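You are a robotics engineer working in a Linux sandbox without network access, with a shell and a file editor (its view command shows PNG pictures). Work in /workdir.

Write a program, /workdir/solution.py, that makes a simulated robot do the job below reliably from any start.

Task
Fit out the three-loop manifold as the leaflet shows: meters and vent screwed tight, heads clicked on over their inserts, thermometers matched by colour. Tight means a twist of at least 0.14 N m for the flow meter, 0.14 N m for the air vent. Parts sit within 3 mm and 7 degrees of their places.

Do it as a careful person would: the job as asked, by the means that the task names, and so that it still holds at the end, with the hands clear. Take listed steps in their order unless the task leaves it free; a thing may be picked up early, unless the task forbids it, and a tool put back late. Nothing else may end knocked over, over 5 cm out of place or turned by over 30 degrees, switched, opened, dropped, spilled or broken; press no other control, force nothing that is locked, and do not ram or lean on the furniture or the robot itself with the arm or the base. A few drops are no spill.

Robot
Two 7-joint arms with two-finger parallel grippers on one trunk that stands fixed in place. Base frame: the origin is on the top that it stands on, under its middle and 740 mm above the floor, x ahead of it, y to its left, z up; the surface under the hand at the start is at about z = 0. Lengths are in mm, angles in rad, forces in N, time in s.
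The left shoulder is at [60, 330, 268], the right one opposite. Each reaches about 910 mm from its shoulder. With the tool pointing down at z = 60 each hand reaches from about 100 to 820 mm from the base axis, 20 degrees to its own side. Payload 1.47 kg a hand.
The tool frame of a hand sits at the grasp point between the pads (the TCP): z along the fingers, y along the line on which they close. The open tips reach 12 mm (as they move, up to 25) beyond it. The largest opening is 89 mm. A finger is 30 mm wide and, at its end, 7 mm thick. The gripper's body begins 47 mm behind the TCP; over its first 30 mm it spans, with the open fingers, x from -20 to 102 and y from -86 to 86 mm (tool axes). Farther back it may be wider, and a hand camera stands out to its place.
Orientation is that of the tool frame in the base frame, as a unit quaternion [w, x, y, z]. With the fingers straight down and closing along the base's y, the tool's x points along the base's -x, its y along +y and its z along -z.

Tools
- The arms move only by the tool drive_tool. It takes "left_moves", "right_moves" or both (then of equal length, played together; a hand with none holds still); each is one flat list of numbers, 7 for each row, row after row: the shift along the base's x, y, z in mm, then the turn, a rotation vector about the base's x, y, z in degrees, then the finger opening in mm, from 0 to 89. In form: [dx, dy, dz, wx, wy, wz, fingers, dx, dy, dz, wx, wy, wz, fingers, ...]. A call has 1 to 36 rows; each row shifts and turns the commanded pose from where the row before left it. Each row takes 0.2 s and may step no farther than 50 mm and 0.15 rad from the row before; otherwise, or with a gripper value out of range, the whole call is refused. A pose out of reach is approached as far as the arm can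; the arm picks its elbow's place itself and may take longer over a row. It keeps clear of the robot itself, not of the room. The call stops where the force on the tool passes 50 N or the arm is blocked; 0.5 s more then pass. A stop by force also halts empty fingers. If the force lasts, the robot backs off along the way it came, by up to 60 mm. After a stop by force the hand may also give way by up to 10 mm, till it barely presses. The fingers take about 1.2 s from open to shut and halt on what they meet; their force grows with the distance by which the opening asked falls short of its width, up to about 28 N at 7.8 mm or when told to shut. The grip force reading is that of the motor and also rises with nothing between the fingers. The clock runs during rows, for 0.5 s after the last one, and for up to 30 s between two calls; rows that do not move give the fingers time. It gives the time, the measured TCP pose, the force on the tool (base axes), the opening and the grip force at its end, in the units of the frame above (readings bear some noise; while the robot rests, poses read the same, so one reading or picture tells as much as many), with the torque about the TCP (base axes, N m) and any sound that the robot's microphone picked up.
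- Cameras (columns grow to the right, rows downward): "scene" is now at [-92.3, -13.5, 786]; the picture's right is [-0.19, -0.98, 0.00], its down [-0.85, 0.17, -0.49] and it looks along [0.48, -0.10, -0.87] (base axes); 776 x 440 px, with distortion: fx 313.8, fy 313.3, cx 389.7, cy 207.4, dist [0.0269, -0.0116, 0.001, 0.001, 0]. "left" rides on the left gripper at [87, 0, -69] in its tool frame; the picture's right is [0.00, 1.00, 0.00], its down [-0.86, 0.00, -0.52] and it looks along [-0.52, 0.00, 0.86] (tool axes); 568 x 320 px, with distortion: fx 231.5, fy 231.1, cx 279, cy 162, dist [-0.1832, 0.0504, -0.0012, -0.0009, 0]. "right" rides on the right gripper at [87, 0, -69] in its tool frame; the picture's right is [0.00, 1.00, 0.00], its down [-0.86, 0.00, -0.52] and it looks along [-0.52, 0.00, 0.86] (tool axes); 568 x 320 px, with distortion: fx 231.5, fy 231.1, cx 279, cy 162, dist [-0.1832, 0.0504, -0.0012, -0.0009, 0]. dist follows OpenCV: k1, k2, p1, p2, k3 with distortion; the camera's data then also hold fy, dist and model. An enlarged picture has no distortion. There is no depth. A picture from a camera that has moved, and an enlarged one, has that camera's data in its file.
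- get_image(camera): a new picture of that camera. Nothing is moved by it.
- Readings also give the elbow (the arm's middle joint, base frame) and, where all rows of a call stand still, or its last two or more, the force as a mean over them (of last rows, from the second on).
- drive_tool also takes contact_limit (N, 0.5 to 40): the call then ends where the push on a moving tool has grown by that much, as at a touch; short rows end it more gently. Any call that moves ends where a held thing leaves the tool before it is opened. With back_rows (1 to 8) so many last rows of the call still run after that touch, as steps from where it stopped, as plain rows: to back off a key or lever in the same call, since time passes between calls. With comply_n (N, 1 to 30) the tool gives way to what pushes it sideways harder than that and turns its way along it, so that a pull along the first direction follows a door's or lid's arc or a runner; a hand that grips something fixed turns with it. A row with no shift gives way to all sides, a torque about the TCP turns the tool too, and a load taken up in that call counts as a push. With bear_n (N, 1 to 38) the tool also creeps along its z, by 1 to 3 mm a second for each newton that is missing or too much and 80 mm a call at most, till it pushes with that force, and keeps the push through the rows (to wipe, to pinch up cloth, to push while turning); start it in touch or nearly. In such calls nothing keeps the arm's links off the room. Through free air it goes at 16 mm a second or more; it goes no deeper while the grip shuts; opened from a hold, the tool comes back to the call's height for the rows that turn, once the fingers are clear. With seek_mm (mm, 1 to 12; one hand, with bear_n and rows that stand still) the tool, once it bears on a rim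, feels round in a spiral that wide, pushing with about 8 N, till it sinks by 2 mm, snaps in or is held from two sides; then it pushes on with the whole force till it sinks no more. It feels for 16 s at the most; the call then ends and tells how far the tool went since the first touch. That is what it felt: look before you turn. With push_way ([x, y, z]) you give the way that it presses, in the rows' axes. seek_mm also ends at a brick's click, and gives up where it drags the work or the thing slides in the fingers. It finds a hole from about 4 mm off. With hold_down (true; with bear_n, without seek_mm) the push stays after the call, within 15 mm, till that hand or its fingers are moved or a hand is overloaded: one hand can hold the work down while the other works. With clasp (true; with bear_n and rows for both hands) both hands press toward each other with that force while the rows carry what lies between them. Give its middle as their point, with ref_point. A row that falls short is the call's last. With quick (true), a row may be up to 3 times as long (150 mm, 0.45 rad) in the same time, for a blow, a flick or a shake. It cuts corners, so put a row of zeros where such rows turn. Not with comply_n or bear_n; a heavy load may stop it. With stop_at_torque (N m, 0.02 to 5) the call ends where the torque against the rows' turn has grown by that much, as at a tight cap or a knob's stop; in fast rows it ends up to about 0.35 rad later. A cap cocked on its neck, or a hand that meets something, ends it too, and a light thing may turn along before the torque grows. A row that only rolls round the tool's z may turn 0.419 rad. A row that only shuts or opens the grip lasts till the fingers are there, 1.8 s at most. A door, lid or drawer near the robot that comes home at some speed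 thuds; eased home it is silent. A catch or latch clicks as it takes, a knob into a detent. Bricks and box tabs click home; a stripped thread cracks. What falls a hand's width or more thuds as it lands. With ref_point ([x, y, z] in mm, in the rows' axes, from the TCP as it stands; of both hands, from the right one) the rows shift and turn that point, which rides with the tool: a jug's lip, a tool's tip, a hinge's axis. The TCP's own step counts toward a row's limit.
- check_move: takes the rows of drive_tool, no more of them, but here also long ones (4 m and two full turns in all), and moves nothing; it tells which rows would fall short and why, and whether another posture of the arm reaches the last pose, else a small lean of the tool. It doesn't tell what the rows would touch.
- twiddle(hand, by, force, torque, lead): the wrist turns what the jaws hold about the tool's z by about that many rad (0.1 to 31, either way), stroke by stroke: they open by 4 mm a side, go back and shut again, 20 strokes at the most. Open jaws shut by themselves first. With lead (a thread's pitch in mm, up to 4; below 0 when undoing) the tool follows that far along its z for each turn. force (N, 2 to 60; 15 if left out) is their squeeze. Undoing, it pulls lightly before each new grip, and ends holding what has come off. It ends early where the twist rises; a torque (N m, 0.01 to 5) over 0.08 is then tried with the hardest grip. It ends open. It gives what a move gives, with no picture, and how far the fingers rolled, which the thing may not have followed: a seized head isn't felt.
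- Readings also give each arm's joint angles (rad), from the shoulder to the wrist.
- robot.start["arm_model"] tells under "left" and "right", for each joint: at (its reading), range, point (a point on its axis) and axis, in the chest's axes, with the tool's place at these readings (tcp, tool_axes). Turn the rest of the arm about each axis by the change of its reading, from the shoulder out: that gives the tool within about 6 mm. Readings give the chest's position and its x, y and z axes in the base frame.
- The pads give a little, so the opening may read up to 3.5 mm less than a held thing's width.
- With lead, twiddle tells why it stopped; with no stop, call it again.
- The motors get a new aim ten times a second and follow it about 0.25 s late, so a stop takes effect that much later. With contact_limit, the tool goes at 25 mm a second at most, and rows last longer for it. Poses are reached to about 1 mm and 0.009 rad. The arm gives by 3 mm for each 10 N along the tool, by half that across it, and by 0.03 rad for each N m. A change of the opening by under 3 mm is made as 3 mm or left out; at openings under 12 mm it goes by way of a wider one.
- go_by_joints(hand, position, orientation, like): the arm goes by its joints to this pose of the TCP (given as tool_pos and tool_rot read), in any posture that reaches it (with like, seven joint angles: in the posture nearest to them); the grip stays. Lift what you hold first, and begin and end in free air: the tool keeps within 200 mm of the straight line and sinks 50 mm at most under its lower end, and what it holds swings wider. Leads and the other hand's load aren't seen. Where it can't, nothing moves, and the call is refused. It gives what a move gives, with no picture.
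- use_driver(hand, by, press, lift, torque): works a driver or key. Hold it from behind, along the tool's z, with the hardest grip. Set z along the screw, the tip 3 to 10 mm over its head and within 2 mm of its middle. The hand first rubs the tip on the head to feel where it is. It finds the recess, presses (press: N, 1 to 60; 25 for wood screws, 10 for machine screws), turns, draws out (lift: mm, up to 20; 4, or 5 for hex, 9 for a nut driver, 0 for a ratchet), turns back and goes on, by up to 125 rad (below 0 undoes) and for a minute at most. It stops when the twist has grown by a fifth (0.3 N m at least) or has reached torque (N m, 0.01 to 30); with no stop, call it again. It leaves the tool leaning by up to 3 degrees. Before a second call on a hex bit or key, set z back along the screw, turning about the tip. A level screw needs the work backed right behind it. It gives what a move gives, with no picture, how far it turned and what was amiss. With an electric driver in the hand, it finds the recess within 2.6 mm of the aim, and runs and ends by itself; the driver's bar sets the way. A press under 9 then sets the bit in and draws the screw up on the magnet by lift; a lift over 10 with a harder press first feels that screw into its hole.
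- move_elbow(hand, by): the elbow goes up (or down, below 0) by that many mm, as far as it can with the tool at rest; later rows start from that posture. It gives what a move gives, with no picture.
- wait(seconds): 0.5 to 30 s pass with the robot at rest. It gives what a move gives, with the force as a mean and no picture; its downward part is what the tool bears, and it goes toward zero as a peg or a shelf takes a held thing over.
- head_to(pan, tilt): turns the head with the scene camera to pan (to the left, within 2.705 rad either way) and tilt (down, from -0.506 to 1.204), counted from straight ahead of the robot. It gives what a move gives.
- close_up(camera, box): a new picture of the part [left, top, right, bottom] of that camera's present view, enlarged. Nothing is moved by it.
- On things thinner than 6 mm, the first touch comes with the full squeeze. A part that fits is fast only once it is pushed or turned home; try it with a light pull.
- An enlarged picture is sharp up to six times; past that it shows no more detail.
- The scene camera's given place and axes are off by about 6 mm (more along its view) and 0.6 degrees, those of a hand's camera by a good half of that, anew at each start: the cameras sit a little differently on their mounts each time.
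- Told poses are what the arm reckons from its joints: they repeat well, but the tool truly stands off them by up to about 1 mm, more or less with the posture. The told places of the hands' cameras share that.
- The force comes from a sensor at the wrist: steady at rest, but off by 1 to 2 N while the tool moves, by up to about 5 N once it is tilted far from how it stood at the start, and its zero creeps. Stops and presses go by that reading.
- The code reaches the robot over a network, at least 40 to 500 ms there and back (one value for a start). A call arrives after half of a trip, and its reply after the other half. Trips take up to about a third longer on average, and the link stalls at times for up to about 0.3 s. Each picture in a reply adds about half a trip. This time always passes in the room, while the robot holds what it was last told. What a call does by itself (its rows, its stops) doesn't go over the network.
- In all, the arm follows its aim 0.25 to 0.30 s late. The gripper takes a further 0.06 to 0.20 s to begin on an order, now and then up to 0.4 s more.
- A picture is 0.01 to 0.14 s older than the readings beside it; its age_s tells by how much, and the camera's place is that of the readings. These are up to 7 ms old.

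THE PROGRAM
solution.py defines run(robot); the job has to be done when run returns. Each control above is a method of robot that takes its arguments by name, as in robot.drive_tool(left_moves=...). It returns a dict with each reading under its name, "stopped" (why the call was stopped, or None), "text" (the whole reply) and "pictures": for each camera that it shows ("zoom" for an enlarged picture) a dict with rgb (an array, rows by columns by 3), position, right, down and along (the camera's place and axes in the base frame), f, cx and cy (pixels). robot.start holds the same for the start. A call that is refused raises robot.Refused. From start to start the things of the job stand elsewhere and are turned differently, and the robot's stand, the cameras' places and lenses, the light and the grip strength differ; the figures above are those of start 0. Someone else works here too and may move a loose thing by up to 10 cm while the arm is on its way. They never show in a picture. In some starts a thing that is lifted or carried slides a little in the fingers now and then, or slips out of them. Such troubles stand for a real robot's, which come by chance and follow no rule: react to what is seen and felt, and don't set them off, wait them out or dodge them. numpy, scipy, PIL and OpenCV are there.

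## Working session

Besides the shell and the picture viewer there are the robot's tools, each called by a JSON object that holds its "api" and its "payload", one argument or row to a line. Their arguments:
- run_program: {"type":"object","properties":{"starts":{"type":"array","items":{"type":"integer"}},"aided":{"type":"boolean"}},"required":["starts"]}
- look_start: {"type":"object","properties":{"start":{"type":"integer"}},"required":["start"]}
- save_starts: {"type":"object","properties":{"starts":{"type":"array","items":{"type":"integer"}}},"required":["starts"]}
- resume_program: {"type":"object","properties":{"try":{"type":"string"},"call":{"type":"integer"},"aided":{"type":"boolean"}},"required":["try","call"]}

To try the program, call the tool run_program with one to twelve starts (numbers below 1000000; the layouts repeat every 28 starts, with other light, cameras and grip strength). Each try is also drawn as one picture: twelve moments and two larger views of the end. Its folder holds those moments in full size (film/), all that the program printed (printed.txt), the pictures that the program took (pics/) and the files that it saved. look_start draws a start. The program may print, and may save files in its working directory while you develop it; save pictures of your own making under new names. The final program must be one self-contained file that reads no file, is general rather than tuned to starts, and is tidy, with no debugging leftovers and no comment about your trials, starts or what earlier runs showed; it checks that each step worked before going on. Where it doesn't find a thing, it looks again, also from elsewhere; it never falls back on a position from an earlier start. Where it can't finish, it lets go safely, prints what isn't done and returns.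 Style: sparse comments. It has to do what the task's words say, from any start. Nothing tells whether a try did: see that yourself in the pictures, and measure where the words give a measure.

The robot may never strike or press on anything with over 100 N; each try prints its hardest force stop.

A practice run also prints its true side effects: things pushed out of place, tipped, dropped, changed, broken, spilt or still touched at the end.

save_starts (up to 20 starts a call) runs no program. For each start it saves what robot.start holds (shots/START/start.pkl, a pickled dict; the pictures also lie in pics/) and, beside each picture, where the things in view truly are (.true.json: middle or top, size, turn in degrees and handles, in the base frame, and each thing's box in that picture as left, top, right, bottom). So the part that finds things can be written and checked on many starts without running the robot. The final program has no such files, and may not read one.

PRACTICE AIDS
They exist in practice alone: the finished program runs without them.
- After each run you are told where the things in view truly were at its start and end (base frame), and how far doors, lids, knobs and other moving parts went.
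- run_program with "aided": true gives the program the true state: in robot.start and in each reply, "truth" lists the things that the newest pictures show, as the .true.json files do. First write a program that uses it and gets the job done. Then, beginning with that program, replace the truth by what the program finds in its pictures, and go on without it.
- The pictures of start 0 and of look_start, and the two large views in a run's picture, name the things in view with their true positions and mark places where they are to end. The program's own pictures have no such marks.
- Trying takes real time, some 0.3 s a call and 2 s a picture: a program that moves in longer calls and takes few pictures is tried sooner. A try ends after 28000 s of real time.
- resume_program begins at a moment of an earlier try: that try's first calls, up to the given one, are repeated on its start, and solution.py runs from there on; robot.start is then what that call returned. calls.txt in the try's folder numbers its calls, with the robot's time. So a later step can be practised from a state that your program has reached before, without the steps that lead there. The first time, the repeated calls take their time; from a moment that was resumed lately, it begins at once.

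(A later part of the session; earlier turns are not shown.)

```bash
cd /workdir && cat src/1_base.py src/2_kit.py src/4_body.py
```

```text
"""Fits out the three-loop manifold: meters, vent, inserts, heads, thermometers.

Lengths are in mm, angles in rad. Parts are found and measured by fitting their
shapes to camera pictures; a part that lies is stood up first, then taken from
above and set into its port.
"""
from contextlib import suppress
from dataclasses import dataclass, replace
from functools import cache, cached_property
from itertools import islice

import cv2
import numpy as np
from scipy.optimize import least_squares
from scipy.sparse.csgraph import dijkstra
from scipy.spatial.transform import Rotation

HANDS = ("left", "right")
X, Y, Z = np.eye(3)
DOWN = np.diag([-1.0, 1.0, -1.0])
rad = np.radians
norm = np.linalg.norm


class Trouble(Exception):
    """A step did not work; the caller looks again and tries anew."""


# ---------------------------------------------------------------- geometry

def vec(*values):
    return np.array(values, float)


def unit(v):
    return v / np.maximum(norm(v, axis=-1, keepdims=True), 1e-9)


def turn(rotvec):
    return Rotation.from_rotvec(rotvec).as_matrix()


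def rotvec(R):
    return Rotation.from_matrix(R).as_rotvec()


def spin(axis, angle):
    """Rotations about y (axis 1) or z (axis 2) for an array of angles."""
    angle = np.asarray(angle, float)
    c, s = np.cos(angle), np.sin(angle)
    one, nil = np.ones_like(c), np.zeros_like(c)
    if axis == 2:
        cells = [c, -s, nil, s, c, nil, nil, nil, one]
    else:
        cells = [c, nil, s, nil, one, nil, -s, nil, c]
    return np.stack(cells, -1).reshape(angle.shape + (3, 3))


def between(a, b):
    """The least rotation that takes unit vector a to unit vector b."""
    normal = np.cross(a, b)
    if norm(normal) < 1e-9:
        return np.eye(3) if a @ b > 0 else turn(np.pi * unit(np.cross(a, vec(0.6, 0.8, 0.01))))
    return turn(unit(normal) * np.arctan2(norm(normal), a @ b))


def angle_of(a, b):
    return np.arccos(np.clip(a @ b, -1, 1))


def heading(azimuth, tilt):
    return vec(np.sin(tilt) * np.cos(azimuth), np.sin(tilt) * np.sin(azimuth), np.cos(tilt))


def grid(*axes):
    return np.stack(np.meshgrid(*axes, indexing="ij"), -1).reshape(-1, len(axes)).astype(float)


def sigmoid(x):
    return 0.5 + 0.5 * np.tanh(0.5 * x)


class Shape:
    """A box, or a cylinder about its own z, with a signed distance."""

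    def __init__(self, centre, R, half, is_round=False):
        self.centre, self.R = np.asarray(centre, float), R
        self.half, self.is_round = np.asarray(half, float), is_round
        self.extent = np.abs(R) @ self.half

    def moved(self, p, R):
        return Shape(p + R @ self.centre, R @ self.R, self.half, self.is_round)

    def distance(self, points):
        q = np.abs((points - self.centre) @ self.R)
        if self.is_round:
            d = np.stack([np.hypot(q[:, 0], q[:, 1]), q[:, 2]], 1) - self.half[1:]
        else:
            d = q - self.half
        return norm(np.maximum(d, 0), axis=1) + np.minimum(d.max(1), 0)


def box(xs, ys, zs):
    bounds = np.sort(np.array([xs, ys, zs], float))
    return Shape(bounds.mean(1), np.eye(3), np.diff(bounds)[:, 0] / 2)


def rod(a, b, radius):
    a, b = np.asarray(a, float), np.asarray(b, float)
    return Shape((a + b) / 2, between(Z, unit(b - a)), (radius, radius, norm(b - a) / 2), True)


def distance(shapes, points, limit):
    """Signed distance of points (..., 3) to the nearest shape, capped at limit."""
    flat = points.reshape(-1, 3)
    result = np.full(len(flat), float(limit))
    if len(flat):
        low, high = flat.min(0), flat.max(0)
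        x, y, z = np.ascontiguousarray(flat.T)
        for shape in shapes:
            a, b = shape.centre - shape.extent - limit, shape.centre + shape.extent + limit
            if (a > high).any() or (b < low).any():
                continue
            near = np.flatnonzero((z < b[2]) & (y > a[1]) & (y < b[1]) & (x > a[0]) & (x < b[0]))
            if len(near):
                result[near] = np.minimum(result[near], shape.distance(flat[near]))
    return result.reshape(points.shape[:-1])


def hidden(shapes, points, eye, margin=0.0, start=2.0, reach=160.0, count=28):
    """Which points have one of the shapes between them and the eye."""
    steps = np.geomspace(start + 6, reach, count) - 6
    rays = points[:, None] + unit(eye - points)[:, None] * steps[:, None]
    return (distance(shapes, rays, max(margin, 0) + 1) < margin).any(1)


# ---------------------------------------------------------------- the kit

BRASS, RED, BLUE, PALE, GLASS, DARK, WOOD, TABLE, PAPER = range(9)


class Lathe:
    """A turned part: tiers (from, to, radius, lower and upper chamfer, colour) along z."""

    def __init__(self, tiers, face=None, bore=0, seams=()):
        self.tiers, self.seams = tiers, seams
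        self.length = tiers[-1][1]
        self.radius = max(tier[2] for tier in tiers)
        self.shapes = [rod(Z * z0, Z * z1, r) for z0, z1, r, *_ in tiers]
        line, colours = ([(0, 0), (bore, 0)], [DARK]) if bore else ([(0, 0)], [])
        for k, (z0, z1, r, low, high, colour) in enumerate(tiers):
            ledge = tiers[k - 1][5] if k and tiers[k - 1][2] > r else colour
            corners = [(r - low, z0), (r, z0 + low), (r, z1 - high), (r - high, z1)]
            for corner, paint in zip(corners, (ledge, colour, colour, colour)):
                if corner != line[-1]:
                    line.append(corner)
                    colours.append(paint)
        for r, paint in ([(face[0], colour), (0, face[1])] if face else [(0, colour)]):
            line.append((r, self.length))
            colours.append(paint)
        self.line, self.colours = np.array(line, float), colours
        self.slopes = unit(np.diff(self.line, axis=0))
        self.sprites = self.draw_sprites()

    def draw_sprites(self, count=72):
        """For 25 angles off the axis: even samples of what is seen (from the middle), their colours and the area."""
        patches = []
        for k, (dr, dz) in enumerate(self.slopes):
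            length = norm(self.line[k + 1] - self.line[k])
            rings = int(length / 2.5) + 1
            share, angle = grid((np.arange(rings) + 0.5) / rings, np.arange(0, 2 * np.pi, np.pi / 16)).T
            r, z = (self.line[k] + share[:, None] * (self.line[k + 1] - self.line[k])).T
            patches.append((np.stack([r * np.cos(angle), r * np.sin(angle), z], 1), r * np.pi / 16 * length / rings,
                            np.stack([dz * np.cos(angle), dz * np.sin(angle), 0 * z - dr], 1),
                            np.full(len(z), self.colours[k])))
        points, areas, normals, colours = (np.concatenate(column) for column in zip(*patches))
        sprites = []
        for tilt in np.linspace(0, np.pi, 25):
            toward = heading(0, tilt)
            covered = self.contains(points[:, None] + np.geomspace(1, 60, 16)[:, None] * toward, 0.3).any(1)
            total = np.cumsum(areas * np.maximum(normals @ toward, 0) * ~covered)
            chosen = np.searchsorted(total, total[-1] * (np.arange(1, count + 1) * 0.618034 % 1))
            sprites.append((points[chosen] - Z * self.length / 2, colours[chosen], total[-1]))
        return [np.array(column) for column in zip(*sprites)]

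    def rest_height(self, up):
        """The height of the middle over a level top, where up is the axis's upward part."""
        up = np.asarray(up)[..., None]
        r, z = self.line.T
        return (r * np.sqrt(np.maximum(1 - up ** 2, 0)) - (z - self.length / 2) * up).max(-1)

    def contains(self, points, margin):
        radius = np.interp(points[..., 2], self.line[:, 1] + 1e-6 * np.arange(len(self.line)), self.line[:, 0])
        return np.hypot(points[..., 0], points[..., 1]) < radius - margin

    def surface(self, step):
        """Points on the outside of the part."""
        rings = []
        for z0, z1, r, *_ in self.tiers:
            angles = np.linspace(0, 2 * np.pi, max(6, int(2 * np.pi * r / step)), endpoint=False)
            a, z = grid(angles, np.linspace(z0, z1, int((z1 - z0) / step) + 2)).T
            rings.append(np.stack([r * np.cos(a), r * np.sin(a), z], 1))
        return np.vstack(rings)

    def outline(self, eye, step):
        """Edges seen from the eye: points, tangents, ways to their own side, colours."""
        rho, phi = np.hypot(eye[0], eye[1]), np.arctan2(eye[1], eye[0])
        found = []

        def add(r, z, angle, tangent, inward, colour):
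            out = np.stack([np.cos(angle), np.sin(angle), 0 * angle], 1)
            frame = np.stack([out, np.cross(Z, out), 0 * out + Z], 1)
            points = out * np.reshape(r, (-1, 1)) + Z * np.reshape(z, (-1, 1))
            found.append((points, tangent @ frame, inward @ frame, np.full(len(out), colour)))

        for k, (dr, dz) in enumerate(self.slopes):
            (r0, z0), (r1, z1) = self.line[k:k + 2]
            lift = dz * r0 + dr * (eye[2] - z0)
            if z1 - z0 > 2.5 and abs(lift) < dz * rho:
                t = np.linspace(0.1, 0.9, int((z1 - z0) / step) + 1)
                for side in (1, -1):
                    angle = phi + side * np.arccos(lift / (dz * rho)) + 0 * t
                    add(r0 + t * (r1 - r0), z0 + t * (z1 - z0), angle, vec(dr, 0, dz), -X, self.colours[k])
            if k == 0:
                continue
            pr, pz = self.slopes[k - 1]
            angle = np.linspace(0, 2 * np.pi, int(2 * np.pi * r0 / step) + 6, endpoint=False)
            before, after = (b * (rho * np.cos(angle - phi) - r0) > a * (eye[2] - z0)
                             for a, b in ((pr, pz), (dr, dz)))
            convex = pr * dz - pz * dr > 1e-6
            border = before & after & (self.colours[k - 1] != self.colours[k] or z0 in self.seams)
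            add(r0, z0, angle[border | (convex & before & ~after)], Y, -vec(pr, 0, pz), self.colours[k - 1])
            add(r0, z0, angle[convex & after & ~before], Y, vec(dr, 0, dz), self.colours[k])
        edges = [np.concatenate(column) for column in zip(*found)]
        rays = edges[0][:, None] + unit(eye - edges[0])[:, None] * np.geomspace(1, 70, 24)[:, None]
        seen = ~self.contains(rays, 0.3).any(1)
        return [column[seen] for column in edges]


class Wires:
    """Fixed edges: circles that face up and straight lines."""

    def __init__(self, circles=(), lines=(), shapes=()):
        self.circles, self.lines, self.shapes = circles, lines, shapes

    def outline(self, eye, step):
        found = []
        for centre, r, side, colour in self.circles:
            angle = np.linspace(0, 2 * np.pi, int(2 * np.pi * r / step) + 6, endpoint=False)
            out = np.stack([np.cos(angle), np.sin(angle), 0 * angle], 1)
            found.append((centre + r * out, np.cross(Z, out), side * out, np.full(len(out), colour)))
        for a, b, inward, colour in self.lines:
            t = np.linspace(0.04, 0.96, int(norm(b - a) / step / 3) + 3)[:, None]
            found.append((a + t * (b - a), unit(b - a) + 0 * t, inward + 0 * t, np.full(len(t), colour)))
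        edges = [np.concatenate(column) for column in zip(*found)]
        seen = ~hidden(self.shapes, edges[0], eye, -0.5)
        return [column[seen] for column in edges]


@dataclass(eq=False)
class Kind:
    name: str
    body: Lathe
    colour: int     # what it is spotted by
    grips: tuple    # stretches (from, to, radius) that may be gripped, the best first
    tilts: tuple    # degrees from upright at which it rests on a level top
    sunk: float     # depth at which it stands in its holder
    caught: float   # depth under the port's mouth from which it may be let go of
    entry: float    # depth at which it rests before it is fastened
    seat: float     # depth at which it is home


def dial(name, colour):
    body = Lathe([(0, 20, 3.7, 1, 0, PALE), (20, 35, 20, 1.5, 1.5, colour)], face=(16.3, PALE))
    return Kind(name, body, colour, ((21.5, 33.5, 20),), (0, 50, 90, 180), 19.5, 8, 20, 20)


METER = Kind("flow meter", Lathe([(0, 10, 6.7, 1, 0, BRASS), (10, 27, 14, 1.5, 1.5, RED), (27, 62, 7, 0, 1.5, GLASS)]),
             RED, ((11.5, 25.5, 14), (29, 60, 7)), (0, 54, 90, 100, 180), 10, 1.5, 5.5, 10)
VENT = Kind("air vent", Lathe([(0, 10, 5.5, 1, 0, BRASS), (10, 50, 16, 1.5, 1.5, BRASS), (50, 60, 4.5, 0, 1, DARK)]),
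            BRASS, ((11.5, 48.5, 16),), (0, 90), 10, 1.5, 5.5, 10)
INSERT = Kind("valve insert", Lathe([(0, 12, 7, 1.2, 0, BRASS), (12, 26, 11.6, 1.5, 1.5, BRASS), (26, 30, 1.6, 0, 0.3, PALE)]),
              BRASS, ((13.5, 24.5, 11.6),), (0, 67, 90, 157), 12, 1.5, 2.5, 12)
HEAD = Kind("actuator head", Lathe([(0, 2.4, 20, 1, 0, PALE), (2.4, 9.9, 20, 0, 0, PALE), (9.9, 54, 20, 0, 1.5, PALE)],
                                   face=(8, BLUE), bore=13, seams=(2.4, 9.9)),
            PALE, ((2, 52, 20),), (0, 90, 180), 0, -4, 5.5, 13.5)
RED_DIAL, BLUE_DIAL = dial("red thermometer", RED), dial("blue thermometer", BLUE)
KINDS = (METER, VENT, INSERT, HEAD, RED_DIAL, BLUE_DIAL)

# The manifold's frame lies on the table under its middle loop, with x from the return to the flow bar.
LOOPS = (65, 0, -65)
PORTS = ([(METER, vec(46, y, 94.5)) for y in LOOPS] + [(VENT, vec(46, -127.7, 94.5))]
         + [(kind, vec(-46, y, 77.5)) for kind in (INSERT, HEAD) for y in LOOPS]
         + [(RED_DIAL, vec(46, 137, 100.3)), (BLUE_DIAL, vec(-46, 137, 80.3))])
RIMS = {METER: (12.2, 9.0), VENT: (10.6, 7.5), INSERT: (12.5, 8.4), RED_DIAL: (8.8, 5.4), BLUE_DIAL: (8.8, 5.4)}
BOARD = box((-99, 99), (-180.5, 229), (0, 12))
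HOLDERS = (vec(60, 85, 12), vec(25, 115, 12))
LEAFLET = vec(96.5, 210, 265)


def manifold_shapes():
    shapes = [BOARD] + [box((-86, 86), (y - 11, y + 11), (10, 15.5)) for y in (-97.5, 101)]
    for x, z, foot in ((46, 65, 6), (-46, 45, 4)):
        shapes += [box((x - 16, x + 16), (-151.5, 163), (z - 16, z + 16)), rod((x, -161, z), (x, 219, z), 14),
                   rod((x, 163, z), (x, 174, z), 16), box((x - 21, x + 21), (192, 206), (z + 10, z + 33))]
        shapes += [box((x - 16, x + 16), (y - 11, y + 11), (10, z)) for y in (-97.5, 101)]
        shapes += [rod((x, y, z), (x - 37, y, z), 10.5) for y in LOOPS]
        shapes += [rod((x, y, z), (x, y, z + 16 + foot), 16 if x < 0 else 14.5) for y in LOOPS]
    return shapes + [rod(mouth - 25 * Z, mouth, RIMS[kind][0]) for kind, mouth in PORTS if kind in RIMS]


@dataclass(eq=False)
class Part:
    kind: Kind
    p: np.ndarray
    axis: np.ndarray
    score: float = 0.0
    at_rest: bool = False
    sightings: int = 0
    failures: int = 0

    @property
    def R(self):
        return between(Z, self.axis)

    @property
    def middle(self):
        return self.p + self.axis * self.kind.body.length / 2

    @cached_property
    def shapes(self):
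        return [shape.moved(self.p, self.R) for shape in self.kind.body.shapes]


# ---------------------------------------------------------------- the robot's body

SHOULDERS = {"left": vec(60, 330, 268), "right": vec(60, -330, 268)}
JOINT_SIGNS = {"left": vec(-1, 1, -1, 1, -1, 1, -1), "right": np.ones(7)}
JOINT_LOW = vec(-2.7, -1.6, -1.8, 0.45, -2.4, -0.9, -2.7)
JOINT_HIGH = vec(2.7, 1.9, 1.8, 3.05, 2.4, 2.6, 2.7)
LINKS = np.array([[0, 0, 0], [0, 0, 293], [52.5, 0, 0], [-77.5, 0, 342.5], [0, 0, 0], [-76, 0, 97], [0, 0, 149.8]])
FLANGE_TO_TOOL = vec(-1, -1, 1)
LENS, GAZE = vec(87, 0, -69), unit(vec(-0.517, 0, 0.856))
PAD_HALF_WIDTH, PAD_LENGTH, WIDEST = 15.5, 39.0, 89.0

# Balls that cover the arm: link, place in the link's frame, radius. The first three are the upper arm.
ARM_BALLS = np.array([[1, 0, 0, 100, 75], [1, 0, 0, 190, 75], [3, 0, 0, 0, 90], [3, -50, 0, 75, 70],
                      [3, -77, 0, 145, 58], [3, -77, 0, 210, 58], [3, -77, 0, 275, 62], [3, -77, 0, 342, 68],
                      [5, -76, 0, 0, 52], [5, -76, 0, 50, 46]])
TRUNK = [rod((0, 0, 0), (0, 0, 55), 62), box((-60, 27), (-35, 35), (0, 130)), rod((-8, 0, 130), (-140, 0, 640), 28),
         rod((-130, 0, 660), (-130, 0, 860), 90)]
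for _shoulder in SHOULDERS.values():
    TRUNK += [rod(_shoulder * (1, 1, 0), _shoulder - 95 * Z, 68), rod(_shoulder - 95 * Z, _shoulder + 50 * Z, 84)]


def link_frames(hand, q):
    """Origins and axes of the seven links and, last, of the tool, for joint angles (..., 7)."""
    q = np.asarray(q, float) * JOINT_SIGNS[hand]
    p, R = np.broadcast_to(SHOULDERS[hand], q.shape[:-1] + (3,)), np.eye(3)
    frames = []
    for k, link in enumerate(LINKS):
        R = R @ spin(2 - k % 2, q[..., k])
        frames.append((p, R))
        p = p + R @ link
    return frames + [(p, R * FLANGE_TO_TOOL)]


def postures(hand, p, R):
    """Joint angles that reach a tool pose, sampled along the arm's spare freedom."""
    q7 = np.linspace(JOINT_LOW[6], JOINT_HIGH[6], 160)
    R6 = (R * FLANGE_TO_TOOL) @ spin(2, -q7)
    wrist = p - R[:, 2] * LINKS[6, 2] - R6 @ LINKS[5] - SHOULDERS[hand]
    upper, fore = LINKS[1] + LINKS[2], LINKS[3]
    bend = ((wrist ** 2).sum(1) - upper @ upper - fore @ fore) / (2 * norm(upper) * norm(fore))
    q4 = np.arccos(np.clip(bend, -1, 1)) + np.arctan2(upper[0], upper[2]) - np.arctan2(fore[0], fore[2])
    R4 = spin(1, q4)

    def split(v, axis):
        along = (v * axis).sum(1)
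        rest = v - along[:, None] * axis
        return along, norm(rest, axis=1) + 1e-9, unit(rest)

    inner, outer = unit(upper + R4 @ fore), unit(wrist)
    fore_along, fore_across, fore_side = split(R4[:, :, 2], inner)
    hinge_along, hinge_across, hinge_side = split(R6[:, :, 1], outer)
    swivel = -fore_along * hinge_along / (fore_across * hinge_across)
    valid = (np.abs(bend) < 1) & (np.abs(swivel) < 1)
    swivel = np.clip(swivel, -1, 1)[:, None]
    found = []
    for way in (1, -1):
        side = swivel * hinge_side + way * np.sqrt(1 - swivel ** 2) * np.cross(outer, hinge_side)
        R3 = (np.stack([outer, side, np.cross(outer, side)], -1)
              @ np.stack([inner, fore_side, np.cross(inner, fore_side)], -2))
        M = (R3 @ R4).transpose(0, 2, 1) @ R6
        q5, q6 = np.arctan2(-M[:, 0, 1], M[:, 1, 1]), np.arctan2(-M[:, 2, 0], M[:, 2, 2])
        for flip in (1, -1):
            q1 = np.arctan2(flip * R3[:, 1, 2], flip * R3[:, 0, 2])
            q2 = flip * np.arccos(np.clip(R3[:, 2, 2], -1, 1))
            q3 = np.arctan2(flip * R3[:, 2, 1], -flip * R3[:, 2, 0])
            found.append((np.stack([q1, q2, q3, q4, q5, q6, q7], 1) * JOINT_SIGNS[hand])[valid])
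    q = np.vstack(found)
    return q[((q >= JOINT_LOW) & (q <= JOINT_HIGH)).all(1)]


def strain(q):
    """How far postures are from an easy one with the elbow up."""
    cramped = np.maximum(0.35 - np.minimum(q - JOINT_LOW, JOINT_HIGH - q), 0)
    return q ** 2 @ vec(0.03, 0, 0.5, 0, 0.3, 0, 0.04) + 3 * (cramped ** 2).sum(-1)


def tip_reach(opening):
    """How far the finger tips lie beyond the TCP."""
    return np.sqrt(55 ** 2 - (opening / 2 - 9) ** 2) - 30.04


def hand_balls(opening):
    """Balls (x, y, z, radius) in the tool frame that cover the gripper; the bulky ones with some room."""
    y, z = opening / 2, tip_reach(opening)
    pivot, joint = vec(0, 35, -91), vec(0, y + 26, z - 61)
    elbow = pivot + turn(X * (0.70 - np.arcsin((y - 9) / 55))) @ vec(0, 47, 24)
    finger = [(x, y + 3.5, z - back, 3.5) for x in (-12, -6, 0, 6, 12) for back in (3.5, 9, 15, 22, 29, 35.5)]
    finger += [(x, y + out, z - 0.5, 0.5) for x in (-15, 15) for out in (0.5, 6.5)]
    finger += [(x, y + 9, z - back, 4.5) for x in (-4, 4) for back in (11, 18, 25, 32, 39)]
    finger += [(x, y + 11, z - 46, 9) for x in (-7, 7)]
    finger += [(*place + x * X, 11) for x in (-6, 6) for place in (joint, elbow, (elbow + pivot) / 2)]
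    finger = np.array(finger)
    body = [(x, side, -60, 14) for x in (-11, 11) for side in (-38, -19, 0, 19, 38)]
    body += [(0, side, back, r) for back, r in ((-80, 29), (-105, 36), (-135, 42)) for side in (r - 56, 0, 56 - r)]
    body += [(0, 0, -175, 45), (-42, 0, -100, 25), (95, 0, -83, 25), (50, 0, -113, 13), (70, 0, -101, 13)]
    return np.vstack([finger, finger * (1, -1, 1, 1), body])


def arm_balls(hand, q):
    """Centres (..., n, 3) and radii of the balls that cover the arm."""
    frames = link_frames(hand, q)
    centres = [frames[link][0] + frames[link][1] @ place for link, place in zip(ARM_BALLS[:, 0], ARM_BALLS[:, 1:4])]
    return np.stack(centres, -2), ARM_BALLS[:, 4]


def carried(balls, p, R):
    """Where balls in the tool frame are at tool poses p (..., 3), R (..., 3, 3)."""
    return p[..., None, :] + balls[:, :3] @ np.swapaxes(R, -1, -2)


def clearance(shapes, centres, radii, limit):
    """The least gap between balls (..., n) and the shapes or the table, capped at limit."""
    gaps = centres[..., 2] - radii
    for group in (radii < 12, radii >= 12):
        if group.any():
            reach = distance(shapes, centres[..., group, :], limit + radii[group].max()) - radii[group]
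            gaps[..., group] = np.minimum(gaps[..., group], reach)
    return np.minimum(gaps.min(-1), limit)


def finger_shapes(opening):
    """What the fingers hide from their own camera, in the tool frame."""
    y, z = opening / 2, tip_reach(opening)
    return [shape for side in (1, -1) for shape in (
        box((-15.5, 15.5), (side * y, side * (y + 7)), (z - PAD_LENGTH, z)),
        box((-8, 8), (side * y, side * (y + 13.5)), (z - 45, z - 7)),
        box((-15, 15), (side * (y + 2), side * (y + 36)), (-80, z - 39)))]
```

```bash
cd /workdir && cat src/3_view.py src/7_find.py
```

```text
# ---------------------------------------------------------------- pictures

class View:
    """An undistorted picture with its camera and a map for each colour of the kit."""

    def __init__(self, picture, camera, gain, mount, blinds=()):
        self.camera, self.blinds = camera, list(blinds)
        axes = np.stack([picture["right"], picture["down"], picture["along"]], 1)
        self.told = np.array(picture["position"], float), turn(rotvec(axes))
        self.f, self.centre = picture["f"], vec(picture["cx"], picture["cy"])
        self.raw = picture["rgb"]
        self.size = vec(self.raw.shape[1], self.raw.shape[0])
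        self.remount(mount)
        self.balance(gain)

    def mounted(self, mount):
        p, R = self.told
        return p + R @ mount[:3], R @ turn(mount[3:])

    def remount(self, mount):
        self.eye, self.R = self.mounted(mount)

    def balance(self, gain):
        self.image = (self.raw + np.float32(4)) * np.asarray(gain, np.float32)
        soft = cv2.GaussianBlur(self.image, (0, 0), 0.8)
        r, g, b = np.log(soft).transpose(2, 0, 1)
        u, v = r - g, b - g
        lit = sigmoid((soft[..., 1] - 62) / 6)
        blue = sigmoid((v - u - 0.4) / 0.06)
        red = sigmoid((u - 0.58) / 0.06) * sigmoid((v + 0.52) / 0.06)
        brass = sigmoid((-v - 0.53) / 0.03) * (1 - red)
        neutral = sigmoid((v - u + 0.22) / 0.03) * (1 - blue)
        pink = sigmoid((v + 0.14) / 0.02) * sigmoid((u - 0.12) / 0.03) * (1 - 0.4 * red)
        warm = (1 - neutral) * (1 - blue) * (1 - red) * (1 - brass) * sigmoid((u - 0.03) / 0.03)
        wood = sigmoid((-v - 0.31) / 0.025 + (g - np.log(98)) / 0.08)
        paper = sigmoid((soft[..., 2] - 108) / 8) * sigmoid((u + 0.05) / 0.02)
        self.maps = np.stack([brass, red, blue, neutral * lit, np.maximum(neutral * lit, pink), neutral * (1 - lit),
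                              warm * wood, warm * (1 - wood), paper]).astype(np.float32)

    def project(self, points, pose=None):
        eye, R = pose or (self.eye, self.R)
        local = (points - eye) @ R
        return self.centre + self.f * local[..., :2] / np.maximum(local[..., 2:], 1)

    def scale(self, point):
        """Pixels per mm at a point."""
        return self.f / max((point - self.eye) @ self.R[:, 2], 1)

    def shows(self, uv, border=0.0):
        return ((uv >= border) & (uv <= self.size - 1 - border)).all(-1)

    def on_level(self, uv, z):
        """Where the rays through these pixels meet the height z."""
        slope = (np.asarray(uv, float) - self.centre) / self.f
        rays = slope @ self.R[:, :2].T + self.R[:, 2]
        return self.eye + rays * ((z - self.eye[2]) / np.minimum(rays[..., 2:], -1e-3))

    def share(self, colour, points):
        """How much each point's pixel looks like the colour; 0 outside the picture."""
        uv = self.project(points)
        u, v = np.moveaxis(np.clip(uv.round(), 0, self.size - 1).astype(int), -1, 0)
        return self.maps[colour][v, u] * self.shows(uv)


def sample(image, uv):
    uv = uv.astype(np.float32)
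    return cv2.remap(image, uv[..., 0], uv[..., 1], cv2.INTER_LINEAR, borderMode=cv2.BORDER_REPLICATE)


def summit(left, mid, right):
    """Where the parabola through three values peaks, in steps from the middle one."""
    return np.clip((right - left) / (4 * mid - 2 * left - 2 * right + 1e-9), -1, 1)


def correlate(image, kernel):
    return cv2.matchTemplate(image.astype(np.float32), kernel.astype(np.float32), cv2.TM_CCORR)


def table_gain(view, spots):
    """The colour gains that bring the table, the commonest warm colour at these spots, to its usual shade."""
    uv = view.project(spots)
    colours = sample(cv2.blur(view.raw + np.float32(4), (3, 3)), uv[view.shows(uv)][None])[0]
    hues = np.log(colours[:, [0, 2]] / colours[:, 1:2])
    alike = norm(hues[:, None] - hues, axis=2) < 0.04
    warmth = hues[:, 0] - hues[:, 1]
    typical = np.argmax(alike.sum(1) * (0.01 + (warmth > 0.12) * (warmth < 0.62)))
    return vec(104, 84, 68) / np.median(colours[alike[typical]], 0)


def find_rim(view, centre, radii, span, grain=1 / 3):
    """Looks for a flat, level ring near a place: where it is and how well it matches."""
    count, half = int((radii[0] + span + 2) / grain), int((radii[0] + 1.5) / grain)
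    ticks = grain * np.arange(-count, count + 1)
    uv = view.project(centre + grid(ticks, ticks, [0])).reshape(len(ticks), -1, 2)
    patch = cv2.GaussianBlur(sample(view.image, uv), (0, 0), 1.0)
    gx, gy = (np.gradient(patch, grain, axis=k) / (patch.mean(2, keepdims=True) + 30) for k in (0, 1))
    xx, yy, xy = (gx * gx).sum(2), (gy * gy).sum(2), (gx * gy).sum(2)
    size = np.sqrt(xx + yy) + 1e-6
    weight = view.shows(uv, 1) / (size * (size + 0.15))
    x, y = np.meshgrid(*[grain * np.arange(-half, half + 1)] * 2, indexing="ij")
    outer, inner, flat = (np.exp(-0.5 * ((np.hypot(x, y) - r) / 0.3) ** 2) for r in (*radii, np.mean(radii)))
    edges, angle = outer / outer.sum() + inner / inner.sum(), 2 * np.arctan2(y, x)
    score = (correlate((xx - yy) * weight, edges * np.cos(angle)) + correlate(2 * xy * weight, edges * np.sin(angle))
             - correlate((xx + yy) * weight, flat / flat.sum()))
    i, j = np.add(np.unravel_index(score[1:-1, 1:-1].argmax(), np.subtract(score.shape, 2)), 1)
    offset = vec(i + summit(*score[i - 1:i + 2, j]), j + summit(*score[i, j - 1:j + 2])) + half - count
    return centre + grain * vec(*offset, 0), score[i, j]


def edge_candidates(view, uv, normals, colours, span):
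    """Colour steps within span pixels along each normal: their places and strengths."""
    pitch = max(0.6, span / 14)
    offsets = pitch * np.arange(-int(span / pitch) - 2, int(span / pitch) + 3)
    line = uv[:, None] + normals[:, None] * offsets[:, None]
    across = normals[:, None, ::-1] * vec(1, -1) * max(1.0, pitch)
    soft = cv2.GaussianBlur(view.image, (0, 0), max(0.7, 0.6 * pitch))
    profile = sum(sample(soft, line + k * across) for k in (-1, 0, 1)) / 3
    step = norm(profile[:, 2:] - profile[:, :-2], axis=2)
    left, mid, right = step[:, :-2], step[:, 1:-1], step[:, 2:]
    peak = (mid >= left) & (mid > right)
    places = offsets[2:-2] + pitch * np.where(peak, summit(left, mid, right), 0)
    mid = mid / (profile[:, 2:-2].mean(2) + 25)
    match = np.zeros(mid.shape)
    reach = normals[:, None] * max(2.0, 1.3 * pitch)
    for colour in np.unique(colours):
        own = colours == colour
        inner = sample(view.maps[colour], line[own, 2:-2] - reach[own])
        outer = sample(view.maps[colour], line[own, 2:-2] + reach[own])
        match[own] = inner * (1 - 0.55 * outer)
    strength = peak * mid ** 2 / (mid ** 2 + 0.09 ** 2) * (0.2 + 0.8 * match)
    return places, strength * view.shows(line[:, 2:-2], 1)


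@dataclass
class Fit:
    x: np.ndarray
    support: float
    count: int
    spread: np.ndarray
    shifts: np.ndarray


def fit_edges(body, views, pose_of, x, sigma, spans, camera_of=None, blinds=(), step=1.5, slack=0.4):
    """Moves the parameters x until the body's edges lie on colour steps in all views.

    pose_of(x) places the body, camera_of(x, view) the cameras. The start of x is also
    its prior, with deviations sigma. Each view may be off sideways by about slack, and blur
    may make the body look a little larger or smaller.
    """
    camera_of = camera_of or (lambda _, view: None)
    size = len(x)
    prior = np.concatenate([x, np.zeros(2 * len(views) + 1)])
    sigma = np.concatenate([sigma, np.full(2 * len(views), slack), [0.3]])
    state = prior.copy()
    result = Fit(x, 0.0, 0, sigma[:size], state[size:])
    for span in spans:
        p, R = pose_of(state[:size])
        nudged = [state[:size] + 1e-3 * sigma[k] * np.eye(size)[k] for k in range(size)]
        poses = [pose_of(other) for other in nudged]
        tracks = []
        for k, view in enumerate(views):
            camera = camera_of(state[:size], view)
            local, tangents, inward, colours = body.outline((view.eye - p) @ R, step)
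            points = p + local @ R.T
            uv = view.project(points, camera)
            keep = view.shows(uv, 3)
            keep[keep] = ~hidden(view.blinds, points[keep], view.eye, 1.0, 0.5, norm(view.eye - p), 60)
            keep[keep] = ~hidden(blinds, points[keep], view.eye, -0.5)
            if keep.sum() < 6:
                continue
            local, points, uv = local[keep], points[keep], uv[keep]
            normals = unit(view.project(points + 0.1 * tangents[keep] @ R.T, camera) - uv)[:, ::-1] * vec(1, -1)
            own_side = view.project(points + 0.1 * inward[keep] @ R.T, camera) - uv
            normals *= np.where((normals * own_side).sum(1) > 0, -1, 1)[:, None]
            scale = view.scale(points.mean(0))
            J = np.zeros((len(uv), len(state)))
            for j, (pj, Rj) in enumerate(poses):
                moved = view.project(pj + local @ Rj.T, camera_of(nudged[j], view)) - uv
                J[:, j] = (moved * normals).sum(1) / (scale * 1e-3 * sigma[j])
            J[:, size + 2 * k:size + 2 * k + 2] = normals
            J[:, -1] = 1 / scale
            uv = uv + scale * state[size + 2 * k:size + 2 * k + 2] + state[-1] * normals
            places, strength = edge_candidates(view, uv, normals, colours[keep], max(span * scale, 2.5))
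            tracks.append((J, places / scale, strength, max(0.25, 0.7 / scale)))
        if not tracks:
            break
        delta = np.zeros(len(state))
        for width in np.geomspace(span / 2, span / 6, 6):
            H = np.diag(sigma ** -2.0)
            g = (prior - state) / sigma ** 2
            support = []
            for J, places, strength, grain in tracks:
                miss = places - (J @ delta)[:, None]
                weight = strength * np.exp(-0.5 * (miss / max(width, grain)) ** 2)
                share = weight / (weight.sum(1, keepdims=True) + 0.15)
                trust = 0.25 / (grain ** 2 + 0.1 * width ** 2)
                H += trust * (J.T * share.sum(1)) @ J
                g += trust * J.T @ (share * places).sum(1)
                support.append((strength * np.exp(-0.5 * (miss / (1.6 * grain)) ** 2)).max(1))
            delta = np.linalg.solve(H, g)
        state += delta
        support = np.concatenate(support)
        spread = np.sqrt(np.diag(np.linalg.inv(H)))
        result = Fit(state[:size].copy(), support.mean(), len(support), spread[:size], state[size:].copy())
    return result


# ---------------------------------------------------------------- finding loose things

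LOOKALIKES = {RED: (METER, RED_DIAL), BLUE: (BLUE_DIAL, HEAD), PALE: (HEAD, METER), BRASS: (VENT, INSERT)}


def silhouette(view, shapes, margin=0.0):
    """The pixels that these shapes cover."""
    mask = np.zeros(view.raw.shape[:2], np.uint8)
    angles = np.linspace(0, 2 * np.pi, 20, endpoint=False)
    rings = np.vstack([np.stack([np.cos(angles), np.sin(angles), 0 * angles + z], 1) for z in (-1, 1)])
    for shape in shapes:
        corners = rings if shape.is_round else grid((-1, 1), (-1, 1), (-1, 1))
        points = shape.centre + (corners * (shape.half + margin)) @ shape.R.T
        points = np.linspace(points, points[::-1], 5).reshape(-1, 3)
        points = points[(points - view.eye) @ view.R[:, 2] > 15]
        if len(points) > 2:
            cv2.fillConvexPoly(mask, cv2.convexHull(view.project(points).round().astype(np.int32)), 1)
    return mask.astype(bool)


class Evidence:
    """For each pixel of a view and each colour: how much it speaks for a new part of that colour there."""

    def __init__(self, view, known):
        self.view = view
        self.grain = view.f / max(view.eye[2] - 15, 60)
        self.votes = 2 * view.maps[:DARK + 1] - 1
        self.votes[DARK] *= 0.3
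        side = int(70 * self.grain)
        wide = cv2.morphologyEx(np.uint8(view.maps[PALE] > 0.4), cv2.MORPH_OPEN, np.ones((side, side), np.uint8))
        self.votes[PALE][cv2.dilate(wide, np.ones((5, 5), np.uint8)) > 0] = -0.1
        _, patches, boxes, _ = cv2.connectedComponentsWithStats(np.uint8(view.maps[RED] > 0.4))
        self.votes[RED][(patches > 0) & (boxes[:, 2:4].max(1) > 100 * self.grain)[patches]] = -0.1
        mask = silhouette(view, known, 1.5)
        self.votes[:, mask] = 0.25 * self.votes[:, mask] - 0.15
        self.blind = silhouette(view, view.blinds, 1.5)
        self.votes[:, self.blind] = 0

    def explain(self, part):
        self.votes[:, silhouette(self.view, part.shapes, 1.0)] = -0.1

    def blobs(self, colour):
        """Patches of a colour that nothing explains: area, middle and spread, in mm on the table."""
        _, _, boxes, middles = cv2.connectedComponentsWithStats(np.uint8(self.votes[colour] > 0.3))
        least = 350 if colour == PALE else 60
        return [(box[4] / self.grain ** 2, middle, max(box[2:4]) / self.grain)
                for box, middle in zip(boxes[1:], middles[1:]) if box[4] > least * self.grain ** 2]

    def weigh(self, body, middles, axes):
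        """For each pose of the body: the area that speaks for it less that against it, and the area in sight."""
        view, (points, colours, areas) = self.view, body.sprites
        toward = unit(view.eye - middles)
        along = np.clip((toward * axes).sum(1), -1, 1)
        k = np.round(np.arccos(along) / np.pi * 24).astype(int)
        side = unit(toward - along[:, None] * axes + 1e-6)
        frames = np.stack([side, np.cross(axes, side), axes], 1) @ view.R
        centres = (middles - view.eye) @ view.R
        seen = centres[:, None] + points[k] @ frames
        uv = view.centre + view.f * seen[..., :2] / np.maximum(seen[..., 2:], 20)
        u, v = np.moveaxis(np.clip(uv.round(), 0, view.size - 1).astype(int), -1, 0)
        shown = view.shows(uv) & ~self.blind[v, u]
        area = areas[k] * ((view.eye[2] - 15) / np.maximum(view.eye[2] - middles[:, 2], 60)) ** 2
        return area * (self.votes[colours[k], v, u] * shown).mean(1), area * shown.mean(1)


def guess_poses(kind, colour, witnesses, view, uv, size, supports, dice):
    """Ways in which a part may lie round a pixel of a view: the best of each way to rest, and one free of rest."""
    body = kind.body
    gaps = [shape.distance(view.on_level(uv, 20)[None] * (1, 1, 0) + shape.centre * Z)[0] for shape in supports]
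    tops = [2 * shape.half[2] for shape, gap in zip(supports, gaps) if gap < 8]
    rests = [(tilt, level) for tilt in kind.tilts for level in [0] + tops]
    rests += [(0, top - kind.sunk) for top in tops if top > 20 and kind.sunk]
    count = len(rests) + 1
    key = body.sprites[0][np.isin(body.sprites[1], (colour, GLASS if colour == PALE else colour)), 2].mean()
    scale = view.scale(view.on_level(uv, 20))

    # A guess is the pixel of the colour's middle, the azimuth, the tilt and the level underneath.
    guesses = np.zeros((count, 260, 5))
    guesses[..., :2] = uv + scale * dice.normal(0, 1, (count, 260, 2)) * dice.uniform(1, 0.22 * size, (count, 260, 1))
    guesses[..., 2] = dice.uniform(0, 2 * np.pi, (count, 260))
    guesses[:-1, :, 3:] = (np.array(rests) * (np.pi / 180, 1))[:, None]
    guesses[-1, :, 3:] = np.stack([dice.normal(np.pi / 2, 0.25, 260), dice.uniform(0, 25, 260)], 1)
    freedom = np.tile(vec(0.7 * scale, 0.7 * scale, 0.07, 0, 0), (count, 1, 1))
    freedom[-1, :, 3:] = 0.06, 1.5
    for scatter in (3.0, 1.8, 1.0, 0.5, 0):
        flat = guesses.reshape(-1, 5)
        axes = heading(flat[:, 2], flat[:, 3]).T
        heights = np.abs(flat[:, 4]) + body.rest_height(axes[:, 2])
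        middles = view.on_level(flat[:, :2], (heights + key * axes[:, 2])[:, None]) - key * axes
        score = sum(witness.weigh(body, middles, axes)[0] for witness in witnesses).reshape(count, -1)
        order = np.argsort(-score, axis=1)[:, :int(2 + 3 * scatter)]
        guesses = np.take_along_axis(guesses, np.tile(order, 60)[:, :100, None], 1)
        guesses[:, 2:] += scatter * freedom * dice.normal(0, 1, guesses[:, 2:].shape)
    best = order[:, 0] + np.arange(count) * score.shape[1]
    return [Part(kind, middles[k] - axes[k] * body.length / 2, axes[k], score.flat[k], at_rest=k != best[-1])
            for k in best]


def refine(part, views, blinds):
    """Fits the part's edges to the views; a part at rest keeps its height and tilt."""
    middle, half = part.middle, Z * part.kind.body.length / 2
    R = spin(2, np.arctan2(part.axis[1], part.axis[0])) @ spin(1, angle_of(part.axis, Z))

    def pose_of(x):
        turned = R @ turn(vec(*x[3:], 0))
        return middle + x[:3] - turned @ half, turned

    sigma = vec(3, 3, 0.2, 0.01 + 0.15 * norm(part.axis[:2]), 0.01) if part.at_rest else vec(3, 3, 4, 0.15, 0.15)
    fit = fit_edges(part.kind.body, views, pose_of, np.zeros(5), sigma, (3.0, 1.5), blinds=blinds)
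    p, R = pose_of(fit.x)
    return Part(part.kind, p, R[:, 2], fit.support, at_rest=part.at_rest)


def band_contrast(head, views):
    """How much darker the place of a head's grey band is than the same place at its other end."""
    total = 0.0
    for view in views:
        toward = unit(view.eye - head.middle)
        side = toward - head.axis * (toward @ head.axis)
        around = [turn(head.axis * angle) @ unit(side) * 20 for angle in np.linspace(-0.7, 0.7, 7)]
        points = head.middle + np.array(around) + vec(-23, -21.5, -20, 20, 21.5, 23)[:, None, None] * head.axis
        uv = view.project(points)
        if view.shows(uv).all() and not hidden(view.blinds, points.reshape(-1, 3), view.eye, 0, 1, 400, 80).any():
            light = np.log(sample(view.image[..., 1], uv))
            total += (light[3:].mean() - light[:3].mean()) * norm(side)
    return total


def identify(colour, witnesses, view, uv, size, blinds, supports, dice):
    """The part that best explains a patch of colour, if any does."""
    views = [witness.view for witness in witnesses]
    guesses = [guess for kind in LOOKALIKES[colour]
               for guess in guess_poses(kind, colour, witnesses, view, uv, size, supports, dice)]
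    guesses.sort(key=lambda guess: -guess.score)
    best, most = None, 0
    for guess in guesses[:5]:
        if guess.score < max(0.6 * guesses[0].score, 60):
            break
        if guess.kind is HEAD and abs(guess.axis[2]) < 0.5 and band_contrast(guess, views) < 0:
            guess.p, guess.axis = guess.p + guess.axis * HEAD.body.length, -guess.axis
        part = refine(guess, views, blinds)
        body = part.kind.body
        votes, area = np.array([witness.weigh(body, part.middle[None], part.axis[None])
                                for witness in witnesses])[:, :, 0].T
        whole = body.sprites[2].min()
        part.sightings = int((area > 0.6 * whole).sum())
        merit = votes.sum() * part.score * (1.0 if part.at_rest else 0.88)
        if votes.sum() > 0.25 * max(area.sum(), whole) and part.score > 0.32 and merit > most:
            best, most = part, merit
    return best


def find_parts(views, known, supports, dice, near=None):
    """The loose parts in the views. near is a point and how far from it to search."""
    witnesses = [Evidence(view, known) for view in views]
    found = []
    for colour in LOOKALIKES:
        tried = []
        for _ in range(24):
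            blobs = [(area, witness.view.on_level(uv, 20), witness.view, uv, size)
                     for witness in witnesses for area, uv, size in witness.blobs(colour) if size < 170]
            blobs = [blob for blob in blobs if all(norm(blob[1] - spot) > 10 for spot in tried)
                     and (near is None or norm((blob[1] - near[0])[:2]) < near[1])]
            if not blobs:
                break
            _, spot, view, uv, size = max(blobs, key=lambda blob: blob[0])
            tried.append(spot)
            present = [witness for witness in witnesses if witness.view.shows(witness.view.project(spot), -15)]
            blinds = known + supports + [shape for other in found for shape in other.shapes]
            part = identify(colour, present, view, uv, size, blinds, supports, dice)
            if part:
                found.append(part)
                for witness in witnesses:
                    witness.explain(part)
    return found


def find_holder(half, views, known, before=None):
    """The best match for a wooden holder of this half size, and its shape. It leans to the place it had before."""
    cell = 3.0
    centre = np.mean([view.on_level(view.centre, 0) for view in views], 0) if before is None else before.centre
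    xs, ys = (centre[k] + cell * np.arange(-span, span + 1) for k, span in enumerate((140, 160) if before is None else (85, 85)))
    points = grid(xs, ys, [2 * half[2]])
    votes, count = np.zeros(len(points)), np.full(len(points), 0.3)
    for view in views:
        uv = view.project(points)
        u, v = np.clip(uv.round(), 0, view.size - 1).astype(int).T
        shown = view.shows(uv) & ~silhouette(view, view.blinds + known, 1.5)[v, u]
        votes += shown * (view.maps[WOOD][v, u] - view.maps[TABLE][v, u])
        count += shown
    votes = (votes / count).reshape(len(xs), len(ys))
    reach = int((norm(half[:2]) + 16) / cell)
    ticks = cell * np.arange(-reach, reach + 1)
    offsets = grid(xs[reach:-reach], ys[reach:-reach]) - centre[:2]
    start = 0.0 if before is None else rotvec(before.R)[2]
    best = (-np.inf,)
    for angle in rad(np.arange(-90, 90, 3)):
        R = spin(2, start + angle)
        edge = (np.abs(grid(ticks, ticks, [0]) @ R) - half)[:, :2].max(1).reshape(len(ticks), -1)
        kernel = np.where(edge < 0, np.clip(-edge / cell, 0, 1) * (0.4 + 0.6 * (edge > -15)), -np.clip(edge / cell, 0, 1) * (edge < 15))
        score = correlate(votes, kernel / np.abs(kernel).sum()).ravel()
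        if before is not None:
            score = score - 0.0002 * norm(offsets, axis=1) - 0.02 * abs(angle)
        if score.max() > best[0]:
            best = score.max(), vec(*centre[:2] + offsets[score.argmax()], half[2]), R
    score, p, R = best
    corners = np.array([(-1, -1, 1), (1, -1, 1), (1, 1, 1), (-1, 1, 1)]) * half
    lines = [(a, b, np.cross(Z, unit(b - a)), WOOD) for a, b in zip(corners, np.roll(corners, -1, 0))]
    fit = fit_edges(Wires(lines=lines), views, lambda x: (p + vec(*x[:2], 0), R @ spin(2, x[2])), np.zeros(3),
                    vec(3, 3, 0.03), (4.0, 2.0), blinds=known)
    return score, Shape(p + vec(*fit.x[:2], 0), R @ spin(2, fit.x[2]), half)
```

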